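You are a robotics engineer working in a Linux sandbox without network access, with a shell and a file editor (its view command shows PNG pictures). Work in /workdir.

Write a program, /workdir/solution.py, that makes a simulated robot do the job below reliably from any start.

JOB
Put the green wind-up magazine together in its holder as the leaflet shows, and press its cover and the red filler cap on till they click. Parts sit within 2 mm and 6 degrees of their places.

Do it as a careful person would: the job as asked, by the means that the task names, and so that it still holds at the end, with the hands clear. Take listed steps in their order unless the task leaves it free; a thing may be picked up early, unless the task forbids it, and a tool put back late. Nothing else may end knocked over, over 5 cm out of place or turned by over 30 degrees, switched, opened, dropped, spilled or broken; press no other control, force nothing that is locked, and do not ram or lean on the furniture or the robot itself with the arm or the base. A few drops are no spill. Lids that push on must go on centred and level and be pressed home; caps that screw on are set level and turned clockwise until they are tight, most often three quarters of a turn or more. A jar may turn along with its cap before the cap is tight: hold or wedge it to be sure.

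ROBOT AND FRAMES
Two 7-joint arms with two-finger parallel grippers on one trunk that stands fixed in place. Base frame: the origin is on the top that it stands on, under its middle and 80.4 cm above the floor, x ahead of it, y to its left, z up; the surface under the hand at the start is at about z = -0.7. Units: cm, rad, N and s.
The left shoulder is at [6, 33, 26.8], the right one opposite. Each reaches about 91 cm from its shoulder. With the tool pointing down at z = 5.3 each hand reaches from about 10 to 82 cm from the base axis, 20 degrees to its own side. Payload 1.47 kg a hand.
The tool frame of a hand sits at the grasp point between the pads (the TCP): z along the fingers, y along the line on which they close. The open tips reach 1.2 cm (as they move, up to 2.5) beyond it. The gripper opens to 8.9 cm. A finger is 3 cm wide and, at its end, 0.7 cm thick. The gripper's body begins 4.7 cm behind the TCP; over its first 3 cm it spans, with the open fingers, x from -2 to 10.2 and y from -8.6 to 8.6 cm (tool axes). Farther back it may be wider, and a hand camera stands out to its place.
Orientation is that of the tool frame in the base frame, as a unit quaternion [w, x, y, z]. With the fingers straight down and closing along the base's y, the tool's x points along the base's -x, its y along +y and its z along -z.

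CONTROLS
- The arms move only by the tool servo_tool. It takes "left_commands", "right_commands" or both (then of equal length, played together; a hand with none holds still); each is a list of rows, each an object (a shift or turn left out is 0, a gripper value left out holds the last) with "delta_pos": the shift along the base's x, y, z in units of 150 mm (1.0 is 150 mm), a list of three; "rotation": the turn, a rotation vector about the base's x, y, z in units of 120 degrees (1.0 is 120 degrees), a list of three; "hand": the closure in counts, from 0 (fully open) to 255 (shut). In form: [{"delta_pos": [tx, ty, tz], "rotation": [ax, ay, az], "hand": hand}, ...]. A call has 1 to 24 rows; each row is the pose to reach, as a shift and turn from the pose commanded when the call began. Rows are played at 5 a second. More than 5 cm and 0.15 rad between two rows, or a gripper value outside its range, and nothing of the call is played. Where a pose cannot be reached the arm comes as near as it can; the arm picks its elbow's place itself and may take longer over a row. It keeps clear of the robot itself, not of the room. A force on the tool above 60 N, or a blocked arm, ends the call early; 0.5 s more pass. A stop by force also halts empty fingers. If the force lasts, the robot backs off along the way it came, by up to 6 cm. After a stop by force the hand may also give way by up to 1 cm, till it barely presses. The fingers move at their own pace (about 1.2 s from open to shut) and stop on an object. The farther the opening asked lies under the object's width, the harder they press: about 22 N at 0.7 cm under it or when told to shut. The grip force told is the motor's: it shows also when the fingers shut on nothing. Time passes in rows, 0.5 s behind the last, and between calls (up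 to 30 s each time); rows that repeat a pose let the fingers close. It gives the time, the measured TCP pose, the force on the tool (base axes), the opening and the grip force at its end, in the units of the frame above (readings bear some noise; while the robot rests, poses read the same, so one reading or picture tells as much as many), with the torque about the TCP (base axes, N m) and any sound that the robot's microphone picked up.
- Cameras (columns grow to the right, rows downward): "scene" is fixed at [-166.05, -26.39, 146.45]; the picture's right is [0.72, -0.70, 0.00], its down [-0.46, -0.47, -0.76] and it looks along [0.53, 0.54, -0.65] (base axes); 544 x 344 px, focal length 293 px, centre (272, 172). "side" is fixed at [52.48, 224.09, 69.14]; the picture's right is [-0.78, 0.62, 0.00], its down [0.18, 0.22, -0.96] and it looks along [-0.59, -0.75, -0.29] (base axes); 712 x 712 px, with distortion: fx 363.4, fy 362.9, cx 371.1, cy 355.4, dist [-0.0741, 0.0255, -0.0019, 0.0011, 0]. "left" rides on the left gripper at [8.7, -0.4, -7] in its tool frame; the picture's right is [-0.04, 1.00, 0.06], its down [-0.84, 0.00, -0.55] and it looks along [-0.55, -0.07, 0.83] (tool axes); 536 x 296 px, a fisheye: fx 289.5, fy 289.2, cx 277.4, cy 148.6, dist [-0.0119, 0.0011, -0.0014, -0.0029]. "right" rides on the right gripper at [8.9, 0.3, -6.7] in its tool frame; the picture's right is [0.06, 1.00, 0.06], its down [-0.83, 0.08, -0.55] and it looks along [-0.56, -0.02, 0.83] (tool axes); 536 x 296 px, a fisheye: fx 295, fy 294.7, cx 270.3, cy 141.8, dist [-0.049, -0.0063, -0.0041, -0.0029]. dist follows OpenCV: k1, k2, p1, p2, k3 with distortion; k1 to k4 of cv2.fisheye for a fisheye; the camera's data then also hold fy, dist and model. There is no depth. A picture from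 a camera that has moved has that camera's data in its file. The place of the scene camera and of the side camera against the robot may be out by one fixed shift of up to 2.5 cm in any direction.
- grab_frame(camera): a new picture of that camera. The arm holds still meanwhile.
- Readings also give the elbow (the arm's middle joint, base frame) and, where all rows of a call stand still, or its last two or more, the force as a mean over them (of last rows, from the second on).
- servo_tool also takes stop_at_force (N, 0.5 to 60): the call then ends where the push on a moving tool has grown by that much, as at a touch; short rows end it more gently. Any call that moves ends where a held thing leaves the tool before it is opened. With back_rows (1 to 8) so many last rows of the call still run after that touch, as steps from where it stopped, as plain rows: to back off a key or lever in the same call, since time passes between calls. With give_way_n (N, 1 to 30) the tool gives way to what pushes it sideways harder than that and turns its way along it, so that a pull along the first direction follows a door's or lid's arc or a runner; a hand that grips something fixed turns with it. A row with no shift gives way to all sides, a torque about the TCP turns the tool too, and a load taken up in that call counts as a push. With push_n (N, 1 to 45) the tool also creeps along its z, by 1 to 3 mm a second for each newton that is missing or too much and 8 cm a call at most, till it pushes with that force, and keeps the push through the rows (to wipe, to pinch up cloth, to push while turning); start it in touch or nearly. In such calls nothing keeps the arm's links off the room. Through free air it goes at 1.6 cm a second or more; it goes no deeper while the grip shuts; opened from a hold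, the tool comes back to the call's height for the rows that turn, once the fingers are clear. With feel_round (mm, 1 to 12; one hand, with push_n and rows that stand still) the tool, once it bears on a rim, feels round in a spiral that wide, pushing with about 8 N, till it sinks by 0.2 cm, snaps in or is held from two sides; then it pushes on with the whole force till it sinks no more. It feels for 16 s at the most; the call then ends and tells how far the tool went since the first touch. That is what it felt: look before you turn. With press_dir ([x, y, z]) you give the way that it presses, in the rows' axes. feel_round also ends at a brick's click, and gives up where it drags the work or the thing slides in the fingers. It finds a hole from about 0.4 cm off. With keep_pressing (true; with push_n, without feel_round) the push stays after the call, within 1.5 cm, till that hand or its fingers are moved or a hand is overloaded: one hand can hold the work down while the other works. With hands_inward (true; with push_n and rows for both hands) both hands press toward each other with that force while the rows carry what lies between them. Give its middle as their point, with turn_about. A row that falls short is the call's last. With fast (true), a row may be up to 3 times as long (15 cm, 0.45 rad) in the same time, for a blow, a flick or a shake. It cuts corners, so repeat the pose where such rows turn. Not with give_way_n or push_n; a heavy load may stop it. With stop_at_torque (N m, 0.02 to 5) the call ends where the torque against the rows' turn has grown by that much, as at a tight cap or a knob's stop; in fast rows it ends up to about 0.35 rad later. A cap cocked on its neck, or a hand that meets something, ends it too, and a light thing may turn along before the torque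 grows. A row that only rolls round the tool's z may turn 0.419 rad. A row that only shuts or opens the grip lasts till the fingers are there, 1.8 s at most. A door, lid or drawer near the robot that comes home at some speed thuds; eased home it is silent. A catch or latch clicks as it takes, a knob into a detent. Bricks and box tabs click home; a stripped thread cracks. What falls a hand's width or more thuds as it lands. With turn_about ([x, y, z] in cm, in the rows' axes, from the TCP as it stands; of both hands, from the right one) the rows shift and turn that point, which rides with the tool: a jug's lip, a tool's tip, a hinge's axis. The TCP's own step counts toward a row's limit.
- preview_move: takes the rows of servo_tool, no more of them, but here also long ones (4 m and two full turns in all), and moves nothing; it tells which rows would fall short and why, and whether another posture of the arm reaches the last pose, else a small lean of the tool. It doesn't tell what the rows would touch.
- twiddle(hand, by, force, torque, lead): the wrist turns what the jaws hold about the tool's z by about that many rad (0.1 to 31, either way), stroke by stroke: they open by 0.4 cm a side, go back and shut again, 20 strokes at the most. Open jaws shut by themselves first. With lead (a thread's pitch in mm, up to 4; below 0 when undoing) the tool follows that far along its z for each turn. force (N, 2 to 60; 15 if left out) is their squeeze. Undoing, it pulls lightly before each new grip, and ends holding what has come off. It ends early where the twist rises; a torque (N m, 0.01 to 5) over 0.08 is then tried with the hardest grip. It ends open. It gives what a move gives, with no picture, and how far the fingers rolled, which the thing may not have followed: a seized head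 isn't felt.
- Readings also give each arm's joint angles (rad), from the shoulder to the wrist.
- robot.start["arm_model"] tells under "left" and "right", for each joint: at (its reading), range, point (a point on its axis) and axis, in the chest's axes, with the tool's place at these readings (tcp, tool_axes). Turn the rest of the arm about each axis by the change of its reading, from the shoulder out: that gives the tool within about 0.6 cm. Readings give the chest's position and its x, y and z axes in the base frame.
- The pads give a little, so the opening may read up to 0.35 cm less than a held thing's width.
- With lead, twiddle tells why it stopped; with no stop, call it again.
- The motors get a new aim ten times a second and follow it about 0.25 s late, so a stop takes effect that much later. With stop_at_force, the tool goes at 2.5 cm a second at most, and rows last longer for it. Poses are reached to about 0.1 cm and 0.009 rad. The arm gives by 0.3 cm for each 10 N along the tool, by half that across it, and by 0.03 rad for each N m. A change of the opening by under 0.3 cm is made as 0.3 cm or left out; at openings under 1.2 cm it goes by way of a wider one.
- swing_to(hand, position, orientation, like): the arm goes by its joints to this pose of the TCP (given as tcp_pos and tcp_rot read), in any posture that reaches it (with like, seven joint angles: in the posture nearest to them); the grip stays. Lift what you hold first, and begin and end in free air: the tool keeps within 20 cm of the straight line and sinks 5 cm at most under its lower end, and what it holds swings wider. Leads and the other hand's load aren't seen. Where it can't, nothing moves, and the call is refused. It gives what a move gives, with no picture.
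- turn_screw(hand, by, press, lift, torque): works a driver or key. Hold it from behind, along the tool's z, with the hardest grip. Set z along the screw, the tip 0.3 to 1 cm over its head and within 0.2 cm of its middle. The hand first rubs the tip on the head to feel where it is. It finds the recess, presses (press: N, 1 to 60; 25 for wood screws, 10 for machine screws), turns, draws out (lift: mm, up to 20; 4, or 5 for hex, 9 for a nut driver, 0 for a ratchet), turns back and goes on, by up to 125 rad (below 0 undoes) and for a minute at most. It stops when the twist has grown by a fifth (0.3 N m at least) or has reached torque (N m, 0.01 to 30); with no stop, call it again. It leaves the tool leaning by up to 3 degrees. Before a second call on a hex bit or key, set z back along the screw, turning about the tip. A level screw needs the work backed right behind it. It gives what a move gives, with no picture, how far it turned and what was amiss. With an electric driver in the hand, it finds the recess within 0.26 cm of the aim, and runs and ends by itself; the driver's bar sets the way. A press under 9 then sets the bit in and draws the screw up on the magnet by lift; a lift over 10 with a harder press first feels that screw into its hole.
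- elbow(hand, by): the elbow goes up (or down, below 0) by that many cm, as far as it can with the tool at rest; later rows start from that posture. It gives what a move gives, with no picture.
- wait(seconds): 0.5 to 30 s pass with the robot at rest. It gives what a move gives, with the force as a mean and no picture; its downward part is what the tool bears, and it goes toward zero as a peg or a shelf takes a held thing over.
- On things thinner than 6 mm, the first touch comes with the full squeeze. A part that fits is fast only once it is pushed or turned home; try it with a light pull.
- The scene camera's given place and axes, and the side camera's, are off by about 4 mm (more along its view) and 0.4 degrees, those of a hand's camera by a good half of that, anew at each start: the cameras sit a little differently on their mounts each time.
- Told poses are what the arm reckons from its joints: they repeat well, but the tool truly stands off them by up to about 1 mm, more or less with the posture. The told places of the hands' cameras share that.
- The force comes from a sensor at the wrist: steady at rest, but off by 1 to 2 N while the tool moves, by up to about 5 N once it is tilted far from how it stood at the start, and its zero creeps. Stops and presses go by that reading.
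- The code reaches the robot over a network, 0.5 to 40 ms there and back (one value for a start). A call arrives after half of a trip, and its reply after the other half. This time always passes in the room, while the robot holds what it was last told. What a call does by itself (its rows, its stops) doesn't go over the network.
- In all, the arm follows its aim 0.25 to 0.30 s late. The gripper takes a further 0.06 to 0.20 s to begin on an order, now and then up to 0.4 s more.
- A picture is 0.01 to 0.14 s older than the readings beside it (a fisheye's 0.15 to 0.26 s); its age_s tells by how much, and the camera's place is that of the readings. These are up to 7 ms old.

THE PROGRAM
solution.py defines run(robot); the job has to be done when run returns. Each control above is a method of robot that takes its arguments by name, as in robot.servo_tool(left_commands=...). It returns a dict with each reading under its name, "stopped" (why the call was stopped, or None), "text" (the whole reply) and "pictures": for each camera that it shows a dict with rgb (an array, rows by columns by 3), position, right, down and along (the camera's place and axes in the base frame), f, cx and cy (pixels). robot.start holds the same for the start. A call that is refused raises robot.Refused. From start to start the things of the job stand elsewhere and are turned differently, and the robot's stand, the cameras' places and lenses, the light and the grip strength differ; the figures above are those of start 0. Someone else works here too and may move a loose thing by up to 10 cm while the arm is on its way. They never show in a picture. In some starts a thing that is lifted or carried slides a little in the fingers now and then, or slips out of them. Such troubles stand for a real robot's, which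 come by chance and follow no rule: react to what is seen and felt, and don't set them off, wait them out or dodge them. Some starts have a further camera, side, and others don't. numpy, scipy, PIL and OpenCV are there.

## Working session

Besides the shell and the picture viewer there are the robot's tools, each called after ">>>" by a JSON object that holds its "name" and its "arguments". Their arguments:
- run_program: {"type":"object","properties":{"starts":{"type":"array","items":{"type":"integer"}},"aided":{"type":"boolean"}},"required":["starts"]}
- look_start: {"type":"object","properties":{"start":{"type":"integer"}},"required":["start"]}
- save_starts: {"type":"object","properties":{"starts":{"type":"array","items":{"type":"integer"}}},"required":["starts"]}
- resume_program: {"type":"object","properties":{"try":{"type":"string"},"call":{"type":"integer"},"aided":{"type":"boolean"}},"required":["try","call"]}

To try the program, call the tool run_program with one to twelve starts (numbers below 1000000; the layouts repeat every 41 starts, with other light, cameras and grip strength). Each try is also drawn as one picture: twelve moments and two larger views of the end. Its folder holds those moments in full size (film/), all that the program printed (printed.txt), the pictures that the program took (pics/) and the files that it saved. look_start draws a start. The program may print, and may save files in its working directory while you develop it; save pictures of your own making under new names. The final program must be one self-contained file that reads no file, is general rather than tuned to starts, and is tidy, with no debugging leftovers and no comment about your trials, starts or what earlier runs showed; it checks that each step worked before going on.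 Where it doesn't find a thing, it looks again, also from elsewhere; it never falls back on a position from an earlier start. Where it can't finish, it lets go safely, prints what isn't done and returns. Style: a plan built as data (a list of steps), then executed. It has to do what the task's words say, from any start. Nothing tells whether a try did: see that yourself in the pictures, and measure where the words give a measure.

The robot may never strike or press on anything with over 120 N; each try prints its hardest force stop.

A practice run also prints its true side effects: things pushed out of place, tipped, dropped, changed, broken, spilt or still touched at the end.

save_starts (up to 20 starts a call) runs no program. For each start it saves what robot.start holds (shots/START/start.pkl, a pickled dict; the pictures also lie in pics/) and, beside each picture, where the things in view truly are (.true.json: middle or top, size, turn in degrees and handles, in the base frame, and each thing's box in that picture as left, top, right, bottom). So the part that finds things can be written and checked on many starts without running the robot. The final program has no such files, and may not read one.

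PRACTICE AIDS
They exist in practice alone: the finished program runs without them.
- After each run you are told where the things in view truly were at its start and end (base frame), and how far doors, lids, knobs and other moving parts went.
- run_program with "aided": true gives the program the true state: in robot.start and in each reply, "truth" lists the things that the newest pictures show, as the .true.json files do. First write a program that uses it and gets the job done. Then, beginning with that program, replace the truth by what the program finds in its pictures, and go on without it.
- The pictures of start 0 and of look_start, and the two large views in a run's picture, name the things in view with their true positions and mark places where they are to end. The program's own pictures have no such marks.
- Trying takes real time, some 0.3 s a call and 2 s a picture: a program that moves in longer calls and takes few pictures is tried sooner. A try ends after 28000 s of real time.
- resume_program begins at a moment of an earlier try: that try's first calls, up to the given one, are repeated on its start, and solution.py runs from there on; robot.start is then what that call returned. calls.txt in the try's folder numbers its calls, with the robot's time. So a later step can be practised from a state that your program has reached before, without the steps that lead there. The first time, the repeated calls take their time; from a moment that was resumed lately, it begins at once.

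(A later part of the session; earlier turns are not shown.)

```bash
cd /workdir && wc src/*.py
```

```text
   81   294  2433 src/a_head.py
   75   506  3825 src/b_solids.py
  139   788  6283 src/c_shapes.py
  172  1068  9016 src/d_fit.py
  211  1200 10818 src/e_arm.py
  118   735  6337 src/f_space.py
  278  1887 15741 src/g_find.py
  357  2220 19643 src/h_bench.py
  536  2786 25683 src/i_job.py
 1967 11484 99779 total
```

```bash
cd /workdir && cat src/i_job.py
```

```text
# ---------------------------------------------------------------- assembling

@dataclass
class Seat:
    """A part's place in the shell's frame, and how the fingers fit in beside it there."""
    at: tuple
    depth: float               # of the finger tips under the part's top
    slack: float               # a part that stops higher than this has missed its seat
    grips: tuple = ((0, 0),)   # headings of the fingers' width, and offsets along it
    proud: float = 0.0         # how much higher it rests till it is pressed home
    lead: float = 0.0          # how far in front of its stop it is lowered, to be pushed back against that

    def goal(self, size):
        return Pose(np.add(self.at, (self.lead, 0, 0)) * size[[0, 0, 1]], np.eye(3))


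SEATS = {
    SHELL: Seat((0, 0, 0), -0.05, 0.17),
    DRUM: Seat((*PINS[1], BED), 0.8, 1.2, ((0, 0), (-0.7, 0))),
    WHEEL: Seat((*PINS[0], BED), 0.9, 1.2, ((0, 0), (0.6, -0.55), (-0.6, -0.55))),
    IDLER: Seat((*PINS[2], BED), 0.8, 1.2, ((-0.4, 0.55),)),
    FEED: Seat((*PINS[3], BED), 0.8, 1.2, ((0.5, 0), (1.1, 0.55), (-0.1, 0.55))),
    TUBE: Seat((5.82, 1.75, BED), 0.95, 0.3, lead=0.15),
    BALLAST: Seat((5.48, -0.85, BED), 0.8, 0.3, ((np.pi / 2, 0),)),
    COVER: Seat((0, -0.04, RIM), 1.3, 0.22, proud=0.2),
    CAP: Seat((*FILLER_HOLE, RIM + COVER.top - 0.36), 0.85, 0.6, ((0, 0), (np.pi / 2, 0)), proud=0.2)}
NUDGES = ((0, -0.08), (0.1, 0), (0, 0.08), (-0.1, 0), (0.18, -0.05), (-0.18, -0.05), (0.16, 0.08))
# Leans of the hand that takes a toppled part, the turns that it can make from there, and the most room that each counts for.
RIGHTINGS = ((0.95, 1.57, np.inf), (0.65, 1.57, 2.0), (0.35, 1.3, 1.2), (0.01, 1.15, 0.9), (-0.4, 0, 0.5), (-0.8, 0, 0.4))
WIDE_PLAY, CLOSE_PLAY = 1.4, 0.55  # of the open fingers round a part, on the bench and in the magazine


@dataclass
class Grip(Pose):
    """The tool's pose in a part's frame, and the width between the fingers."""
    width: float


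@dataclass
class Move:
    """A part's move; the goal is in the holder's frame."""
    arm: Arm
    part: Thing
    grip: Grip
    goal: Pose
    into_seat: bool

    @property
    def held(self):
        """The part where the fingers now have it."""
        return self.part.moved_to(self.arm.pose.carry(self.grip.inverse()))


def width_across(part, axes, solids=1):
    """The width of the part's first solids between the fingers of a tool that has these axes in the part's frame."""
    way = np.abs(axes[:2, 1]).argmax()
    return -2 * min(solid.low[way] for solid in part.shape.solids[:solids]) * part.state[SCALE]


def tip_height(tool, opening):
    """The height of the lowest corner of the finger tips."""
    return tool.world(tip_reach(opening) * UP)[2] - abs(tool.axes[2, :2]) @ (1.5, opening / 2)


def hang(part, grip, tool):
    """How far the held part or a finger tip hangs under the TCP of the tool."""
    return tool.position[2] - min(tip_height(tool, grip.width), part.moved_to(tool.carry(grip.inverse())).underside())


def hand_height(tool):
    """The height of the lowest point of the gripper's body and camera."""
    return (hand_spheres(tool, 0) @ (0, 0, 1, -1)).min()


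def top_grip(part, heading, depth, offset=0.0, pitch=0.0):
    """The grip with the middle of the tips' edge `depth` under the part's top."""
    axes = tool_axes(heading, pitch)
    tips, width = np.r_[offset * axes[:2, 0], (part.shape.top - depth) * part.state[STRETCH]], width_across(part, axes)
    return Grip(tips - tip_reach(width) * axes[:, 2], axes, width)


def deep_grip(part, heading, off_centre, pitch):
    """The size of the patch held, and the grip, with the tips as deep as the bench and a round part's disc allow."""
    shape, edge = part.shape, np.linspace(-1.5, 1.5, 61)
    flat = 0.03 if shape.turns == ROUND else min(1.5, width_across(part, tool_axes(heading + np.pi / 2)) / 2)
    offset = off_centre * (1.1 + flat)
    along, rise = (offset + edge) * np.cos(pitch), edge * np.sin(pitch)
    ground = np.full(len(edge), 0.3)
    if shape.turns == ROUND:
        hub, disc = shape.solids[:2]
        ground[along ** 2 < 1.2 * (disc.radius ** 2 - hub.radius ** 2)] = disc.high[2] + 0.17
    depth = shape.top - (ground - rise).max()
    patch = min(depth - rise[abs(along) <= flat].min(), flat + along[-1], flat - along[0])
    return patch, top_grip(part, heading, depth, offset, pitch)


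def any_grips(part):
    """All grips on the part's top, leaning ones too. Each comes with its worth, and the part's pose on a place on the bench."""
    headings = {ROUND: 24, 2: 4, 1: 2 if part.shape is COVER else 4}[part.shape.turns]
    headings, upright = 2 * np.pi * np.arange(headings) / headings, Pose(np.zeros(3), np.eye(3))
    for pitch, off_centre, heading in product((0, 0.25, -0.25, -0.5, 0.5, 0.75), (0, 0.5, -0.5, 1, -1), headings):
        patch, grip = deep_grip(part, heading, off_centre, pitch)
        if patch > 0.3:
            yield 4 * patch, grip, upright
    for offset, heading in product((0, 0.55, -0.55), headings):
        yield np.inf, top_grip(part, heading, SEATS[part.shape].depth, offset), upright


def righting_grips(part):
    """Grips on a toppled part, across a level axis about which the hand can then turn it toward its next better lie.

    Each comes with its worth, and with the part's pose over a place on the bench after that turn.
    """
    if not part.toppled:
        return
    shape, axes = part.shape, part.pose.axes
    way, held = np.cross(axes[:, 2], UP), shape.solids[:2][-1]
    if shape.turns < ROUND:
        hinges = np.outer((1, -1), axes[:, int(abs(axes[2, 0]) > 0.7)])
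    else:
        hinges = COMPASS[::6] @ axes[:, :2].T if part.tilt > 2.9 else [unit(way)]
    needed = part.tilt - max(tilt for tilt in shape.tilts if tilt < part.tilt - 0.5)
    centre = part.world((held.low + held.high) / 2 * UP)
    for (lean, swing, worth), clear, hinge, side in product(RIGHTINGS, (0.2, 0.6), hinges, (1, -1)):
        down = turn(-lean * hinge) @ unit(hinge[2] * hinge - UP)
        width = np.cross(side * hinge, down)
        offset = min((centre[2] - part.underside() - clear + 0.4 * down[2]) / abs(width[2]) - 1.5, 0.6)
        if hinge @ way < -0.25 or offset < -1.4:
            continue
        tool = Pose(centre - offset * np.sign(width[2]) * width, np.c_[width, side * hinge, down])
        grip = part.pose.inverse().carry(tool)
        opening = width_across(part, grip.axes, solids=2)
        grip = Grip(backed_off(grip, tip_reach(opening) - 0.4).position, grip.axes, opening)
        tool = Pose(np.zeros(3), turn(min(swing, needed) * hinge) @ axes).carry(grip)
        tool = tool.at_height(hang(part, grip, tool))
        if hand_height(tool) > 0.5:
            yield worth + 0.2 - clear, grip, tool.carry(grip.inverse())


def backed_off(tool, distance):
    return tool.shifted(-distance * tool.axes[:, 2])


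class Job(Bench):
    """The steps of the assembly."""

    def __init__(self, robot):
        super().__init__(robot)
        self.carrying = None
        self.clicks_before = {}

    @property
    def clicks(self):
        return sum(arm.clicks for arm in self.arms)

    @property
    def carry_level(self):
        """The height at which a part's foot passes over the magazine."""
        return self.shell.world((RIM + COVER.top if COVER in self.fitted else BED + DRUM.top) * UP)[2] + 1.1

    def play(self, pose):
        return CLOSE_PLAY if self.holder.covers(pose.position, 2) else WIDE_PLAY

    def ground(self, pose):
        """The height of the bench or the holder under the pose."""
        return self.holder.state[Z] if self.holder.covers(pose.position, -1) else self.level

    def room_to_grip(self, arm, part, pose, grip):
        """The room that arm and fingers have to take or leave the part in that pose."""
        tool, opening = pose.carry(grip), grip.width + self.play(pose)
        if hand_height(tool) < self.level + 0.4 or tip_height(tool, grip.width) < self.ground(pose) - 0.1:
            return -np.inf
        room = self.space.room_at(arm, [tool, tool.shifted(4 * UP), backed_off(tool, 9)], opening)
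        if part.toppled and room > -np.inf:
            _, _, _, _, roll, bend, _ = arm.posture(tool)
            room = min(room, max(0.3, 1 + 5 * bend * np.cos(roll)))  # a straight wrist cannot turn freely
        near = [other.spheres() for other in self.others(part.shape)
                if room > -np.inf and np.linalg.norm(other.position - pose.position) < 25]
        if not near:
            return room
        gap = gap_between(np.vstack([tip_spheres(tool, opening), hand_spheres(tool, opening)]), np.vstack(near))
        return min(room, max(6 * gap, gap))

    def seat_grips(self, part):
        """For either arm and way round: the room at the part's seat, the arm, and the grip that fits in best there."""
        def offers(arm):
            for (pitch, worth), (heading, offset) in product(LEANS.items(), seat.grips):
                grip = top_grip(part, heading + flip * np.pi, seat.depth - 1.2 * abs(pitch), offset * (-1) ** flip, pitch)
                tool = self.holder.pose.carry(seat.goal(part.size)).carry(grip)
                yield min(worth, self.space.room_at(arm, [tool, tool.shifted(3 * UP)], grip.width)), grip

        seat, grips = SEATS[part.shape], []
        for arm, flip in product(self.arms, (0, 1)):
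            if arm is not self.too_far:
                grips.append(self.choose(offers, [arm]))
        return grips

    def direct_move(self, part, grips):
        """The room, the arm and the move with which the part is best taken by one of these grips and seated."""
        def offers(arm):
            for seat_room, _, grip in (entry for entry in grips if entry[1] is arm):
                twist = arm.polar(self.holder.pose.carry(goal).carry(grip))[3]
                for same in sorted(alike, key=lambda same: abs(arm.polar(same.pose.carry(grip))[3] - twist)):
                    room = self.room_to_grip(arm, part, same.pose, grip)
                    yield min(room, seat_room), Move(arm, same, grip, goal, True)
                    if room >= AMPLE:
                        break

        goal, turns = SEATS[part.shape].goal(part.size), part.shape.turns
        alike = [part.moved_to(part.pose.turned(2 * np.pi * step / turns)) for step in range(turns)]
        return self.choose(offers)

    def best_grip(self, part, grips):
        """The room, the arm, and the grip and later lie with which the part is best taken."""
        return self.choose(lambda arm: ((min(worth, self.room_to_grip(arm, part, part.pose, grip)), (grip, lie))
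                                        for worth, grip, lie in grips))

    def best_move(self, part):
        """Straight into the seat if there is room for that; else to a place on the bench from which there is."""
        def room_onward(there, landed):
            if part.toppled and landed.tilt > part.tilt - 0.1:
                return self.best_grip(landed, list(righting_grips(landed)))[0] - 1
            return self.direct_move(there, grips)[0]

        room, move, grips = -np.inf, None, self.seat_grips(part.moved_to(self.holder.pose))
        if not self.perched(part.pose):
            room, _, move = self.direct_move(part, grips)
        other_grips = [*righting_grips(part), *any_grips(part)] if room < 0.9 else []
        reach, arm, choice = self.best_grip(part, other_grips)
        if reach > max(room + 0.3, -1):
            wanted = min(np.clip(reach, 0.8, 1.5), max(seat_room for seat_room, _, _ in grips))
            for there in self.free_places(part):
                if room + 0.3 >= wanted:
                    break
                grip, goal = choice[0], there.pose.carry(choice[1])
                spare = min(wanted, self.room_to_grip(arm, part, goal, grip))
                if spare > room + 0.3:
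                    spare = min(spare, room_onward(there, part.moved_to(goal)))
                if spare > room + 0.3:
                    room, move = spare, Move(arm, part, grip, self.holder.pose.inverse().carry(goal), False)
        if room < -1:
            self.too_far = None
            raise Trouble(f"no hand has room to take the {part.shape.name}")
        return move

    def calibrate_cameras(self):
        moves = [self.direct_move(part, self.seat_grips(part)) for part in self.loose.values()]
        for arm in dict.fromkeys(arm for room, arm, _ in moves if room > 0):
            self.calibrate(arm)

    def check_hold(self):
        move = self.carrying
        if move.arm.opening < move.grip.width - 0.5:
            self.carrying = None
            self.loose[move.part.shape] = move.part.moved_to(move.held.pose.at_height(self.level))
            self.upset.add(move.part.shape)
            raise Trouble(f"the {move.part.shape.name} is not in the fingers")

    def sight_part(self, part, views):
        """Measures the part in the pictures that the hand takes on its way down to it."""
        around, expected = self.others(part.shape), part.moved_to(part.pose)
        if len(views) == 1:
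            measure(views, part, around)
        refine(views, part, around)
        # From close by the part lies in the hand's shadow.
        if support(views[-1:], part, around) < (0.18 if len(views) == 1 else 0.08):
            self.refuted.append(expected)
            raise Trouble(f"the {part.shape.name} is not where it was seen")

    def pick(self, move):
        arm, part = move.arm, move.part
        opening, views = move.grip.width + self.play(part.pose), []
        if self.holder.covers(part.middle, 1):
            self.upset.add(SHELL)
        arm.set_opening(opening)
        if not self.travel(arm, part.pose.carry(backed_off(move.grip, 9))):
            raise Trouble(f"there is no way to the {part.shape.name}")
        for height in (3.0, 2.0):
            views.append(arm.look())
            self.sight_part(part, views)
            if not arm.slide(part.pose.carry(backed_off(move.grip, height)), 0.5, stop_at_force=6):
                arm.barred.append(part.pose.carry(move.grip))
                arm.slide(views[0].tool)
                raise Trouble(f"the hand could not get down to the {part.shape.name}")
        if arm.lower(part.pose.carry(move.grip), 0.0) < 0.3:
            arm.set_opening(0)
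        body = part.shape.solids[0]
        least = (body.high - body.low)[np.abs(move.grip.axes[:2, 1]).argmax()] * part.state[SCALE]
        if not least - 0.3 < arm.opening < move.grip.width + 0.3:
            arm.barred.append(part.pose.carry(move.grip))
            self.upset.add(part.shape)
            if arm.opening < 0.3:
                self.refuted.append(part)
            arm.set_opening(max(opening, arm.opening + CLOSE_PLAY))
            raise Trouble(f"the fingers could not close on the {part.shape.name}")
        if move.into_seat:
            self.measure_grip(move)
        if not part.toppled and part.shape is not SHELL:
            self.upset.discard(part.shape)
        self.carrying, move.grip.width = move, arm.opening + 0.05
        self.lift(move)
        self.check_hold()

    def lift(self, move):
        move.arm.rise(self.carry_level + hang(move.part, move.grip, move.arm.aim), 1.0)

    def measure_grip(self, move):
        """Notes how the part lies in the fingers, which have squared it and centred it between them."""
        view, part = move.arm.look(), move.part
        squared = view.tool.carry(move.grip.inverse())
        along = np.cross(view.tool.axes[:, 1], UP)
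        position = squared.position + along * (along @ (part.position - squared.position))
        part.state[[X, Y, YAW]] = *position[:2], turn_between(np.eye(3), squared.axes)[2]
        fit([view], [part], part.free(0.02, X, Y), (3, 2, 1.5), self.others(part.shape))
        move.grip = Grip(part.pose.local(view.tool.position), part.pose.axes.T @ view.tool.axes, move.grip.width)
        self.loose[part.shape] = part

    def carry(self, move, tool):
        arrived = self.travel(move.arm, tool, move.grip.local(move.part.pose.local(move.part.spheres()[:, :3])))
        self.check_hold()
        if not arrived:
            raise Trouble(f"there is no way to carry the {move.part.shape.name}")

    def let_go(self, move):
        """Opens the fingers and leaves the part where it is."""
        self.loose[move.part.shape], self.carrying = move.held, None
        move.arm.set_opening(move.grip.width + self.play(move.held.pose))
        self.lift(move)

    def put_down(self, move, pose):
        tool = pose.carry(move.grip)
        self.carry(move, tool.at_height(self.carry_level + hang(move.part, move.grip, tool)))
        higher = move.arm.lower(tool, 0.6, 1.0)
        self.check_hold()
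        if higher > 1.2:
            raise Trouble(f"something lies where the {move.part.shape.name} was to go")
        self.let_go(move)
        self.loose[move.part.shape].merit = float(not move.part.toppled)

    def sight_holder(self, view, around):
        """Corrects the holder's place for the arm's error in its present posture."""
        things = [self.holder] if SHELL in self.loose else [self.holder, self.shell]
        fit([view], things, self.holder.free(0.1, X, Y) + self.holder.free(0.01, Z, YAW), (4, 3, 2, 1.5), around)

    def allow_for_slide(self, move, view):
        """Notes it if the part has slid down in the fingers."""
        held = move.held
        slide = max(np.arange(0, 1.0, 0.05), key=lambda slide: support([view], held.moved_to(held.pose.shifted(-slide * UP)), ()))
        if slide > 0.17:
            move.grip.position += slide * UP

    def line_up(self, move):
        """Brings the part over its seat, by way of a place from which the camera sees the shell."""
        def over_seat():
            return self.holder.pose.carry(move.goal).at_height(self.carry_level).carry(move.grip)

        arm, shape = move.arm, move.part.shape
        asides = ((-2, 7.5, 0), (-2, -7.5, 0), (0, 0, 0)) if shape in (SHELL, COVER) else ((-4, 0, 0), (-2, 0, 0), (0, 0, 0))
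        lookouts = [over_seat().shifted(over_seat().axes @ aside) for aside in asides]
        self.carry(move, max(lookouts, key=lambda pose: min(1.0, self.space.room_at(arm, [pose], arm.opening))))
        view = arm.look()
        self.allow_for_slide(move, view)
        self.sight_holder(view, [*self.others(shape), move.held])
        arm.slide(over_seat(), 1.0)
        self.check_hold()

    def insert(self, move):
        def goal():
            return self.holder.pose.carry(move.goal).carry(move.grip).shifted(seat.proud * UP)

        def short():
            self.check_hold()
            return arm.pose.position[2] > goal().position[2] + seat.slack and self.clicks == self.clicks_before[shape]

        arm, shape, seat = move.arm, move.part.shape, SEATS[move.part.shape]
        self.clicks_before[shape] = self.clicks
        arm.lower(goal(), 0.5, seat.slack)
        if short():
            self.allow_for_slide(move, arm.look())
        if short() and shape.turns == ROUND:
            arm.slide(arm.aim, rests=3, push_n=10, press_dir=[0, 0, -1], feel_round=3)
        for nudge in NUDGES:
            if short():
                nudged = goal().shifted(self.holder.pose.axes[:, :2] @ nudge)
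                arm.rise(arm.aim.position[2] + 0.3)
                arm.slide(nudged.at_height(arm.aim.position[2]))
                arm.lower(nudged, 0.5, np.inf)
        if short():
            self.upset.add(SHELL)
            raise Trouble(f"the {shape.name} did not go in")
        if seat.lead:
            arm.slide(arm.aim.shifted(-(seat.lead + 0.4) * self.holder.pose.axes[:, 0]), 0.04, stop_at_force=3.5)
        if seat.at[:2] in PINS:
            arm.slide(arm.aim.shifted(0.2 * UP))  # or the tips would wedge between the shell's lips as they open
        self.let_go(move)

    def check_seated(self, arm, shape):
        """Feels the height of the part's top, and sees where it lies."""
        seat = SEATS[shape]
        seated = Thing(shape, self.shell.world(np.array(seat.at)), self.holder.state[YAW], self.holder.size)
        higher = self.touch(arm, seated.world(shape.top * UP) + seat.proud * UP, 0.35)
        arm.slide(arm.aim.shifted(6 * UP), 1.0, opening=FULL_OPENING)
        view = arm.look()
        part = self.loose[shape] = seated.moved_to(seated.pose.shifted((higher + seat.proud) * UP))
        self.sight_holder(view, self.things)
        refine([view], part, self.others(shape))
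        off, merit = np.hypot(*(self.shell.local(part.position) - seat.at)[:2]), support([view], part, self.things)
        if not -0.3 < higher < 0.2 or merit < 0.1 or (merit > FAIR and off > 0.2):
            self.upset.add(shape)
            raise Trouble(f"the {shape.name} does not sit in its place")
        del self.loose[shape]
        self.fitted[shape] = seated

    def settle_shell(self):
        """Makes sure that the shell lies in the holder, and sets it back if it has come out along with a part."""
        for _ in range(4):
            shell = self.locate_shell()
            if shell.pose.apart(self.holder.pose) < 0.5:
                self.loose.pop(SHELL, None)
                self.upset.remove(SHELL)
                return
            room, arm, move = self.direct_move(shell, self.seat_grips(shell))
            if room < -1:
                break
            self.calibrate(arm)
            self.pick(move)
            self.line_up(move)
            self.insert(move)
        raise Trouble("the shell does not lie in the holder")

    def seat(self, shape):
        """Takes the part to its seat, by way of a handier place if need be."""
        for _ in range(5):
            move = self.best_move(self.locate(shape))
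            if move.into_seat and SHELL in self.upset and COVER not in self.fitted:
                self.settle_shell()
            if move.into_seat or move.arm in self.holder_for:
                self.calibrate(move.arm)
            if not self.perched(move.part.pose):
                move.part.state[[Z, ROLL, NOD]] = self.level, 0, 0
            self.pick(move)
            if move.into_seat:
                self.line_up(move)
                self.insert(move)
                self.check_seated(move.arm, shape)
                return
            self.put_down(move, self.holder.pose.carry(move.goal))
        raise Trouble(f"the {shape.name} could not be brought within reach of its seat")

    def press_home(self, shape):
        """Presses on the middle of the part till it clicks. One that would not click is first set on anew."""
        if shape not in self.fitted:
            self.seat(shape)
        arm, top = self.working, self.fitted[shape].world(shape.top * UP)
        self.hover(arm, [top])
        higher = self.touch(arm, top, 0.5)
        for _ in range(3):
            arm.slide(arm.aim, rests=12, push_n=45, press_dir=[0, 0, -1])
            higher = self.touch(arm, top, 0.5)
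            if self.clicks > self.clicks_before[shape]:
                break
        arm.rise(top[2] + 6)
        if self.clicks == self.clicks_before[shape]:
            self.loose[shape] = self.fitted.pop(shape)
            raise Trouble(f"the {shape.name} did not click")
        if higher > 0.3:
            raise Trouble(f"the {shape.name} clicked but stands too high")

    def recover(self):
        """Sets what is held down on the bench, and lifts the hand off the work."""
        move = self.carrying
        self.setbacks += 1
        if move:
            self.lift(move)
            places = (there.pose for there in self.free_places(move.held)
                      if self.room_to_grip(move.arm, move.part, there.pose, move.grip) >= 1.5)
            for pose in chain(islice(places, 3), [move.part.pose]):
                try:
                    self.put_down(move, pose)
                except Trouble as trouble:
                    print(f"Setting it down: {trouble}.")
                if not self.carrying:
                    break
            else:
                move.arm.lower(move.arm.aim.at_height(self.level + move.grip.position[2]), 0.6)
                self.let_go(move)
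        if self.working:
            self.working.rise(self.level + 11)

    def withdraw(self):
        if self.working:
            self.travel(self.working, self.working.chain(self.working.parking)[2], least=0.5)


# ---------------------------------------------------------------- the plan

@dataclass
class Step:
    what: str
    action: callable
    arguments: tuple = ()
    tries: int = 2


PLAN = [
    Step("find the holder", Job.find_holder),
    Step("park the arms", Job.make_room),
    Step("survey the bench", Job.survey),
    Step("calibrate the cameras", Job.calibrate_cameras, tries=3),
    *[Step(f"seat the {shape.name}", Job.seat, (shape,), 10) for shape in (DRUM, WHEEL, IDLER, FEED, TUBE, BALLAST)],
    Step("lay the cover on", Job.seat, (COVER,), 10),
    Step("press the cover till it clicks", Job.press_home, (COVER,), 3),
    Step("set the filler cap in", Job.seat, (CAP,), 10),
    Step("press the filler cap till it clicks", Job.press_home, (CAP,), 3),
]


def carry_out(job, step, robot):
    for arm in job.arms:
        arm.barred.clear()
    for _ in range(step.tries):
        try:
            step.action(job, *step.arguments)
            return True
        except (Trouble, robot.Refused) as trouble:
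            print(f"Trying to {step.what}: {trouble}.")
            job.recover()
    return False


def run(robot):
    job, left = Job(robot), list(PLAN)
    while left and carry_out(job, left[0], robot):
        left.pop(0)
    job.withdraw()
    print("Not done: " + "; ".join(step.what for step in left) + "." if left else "The magazine is assembled.")
```

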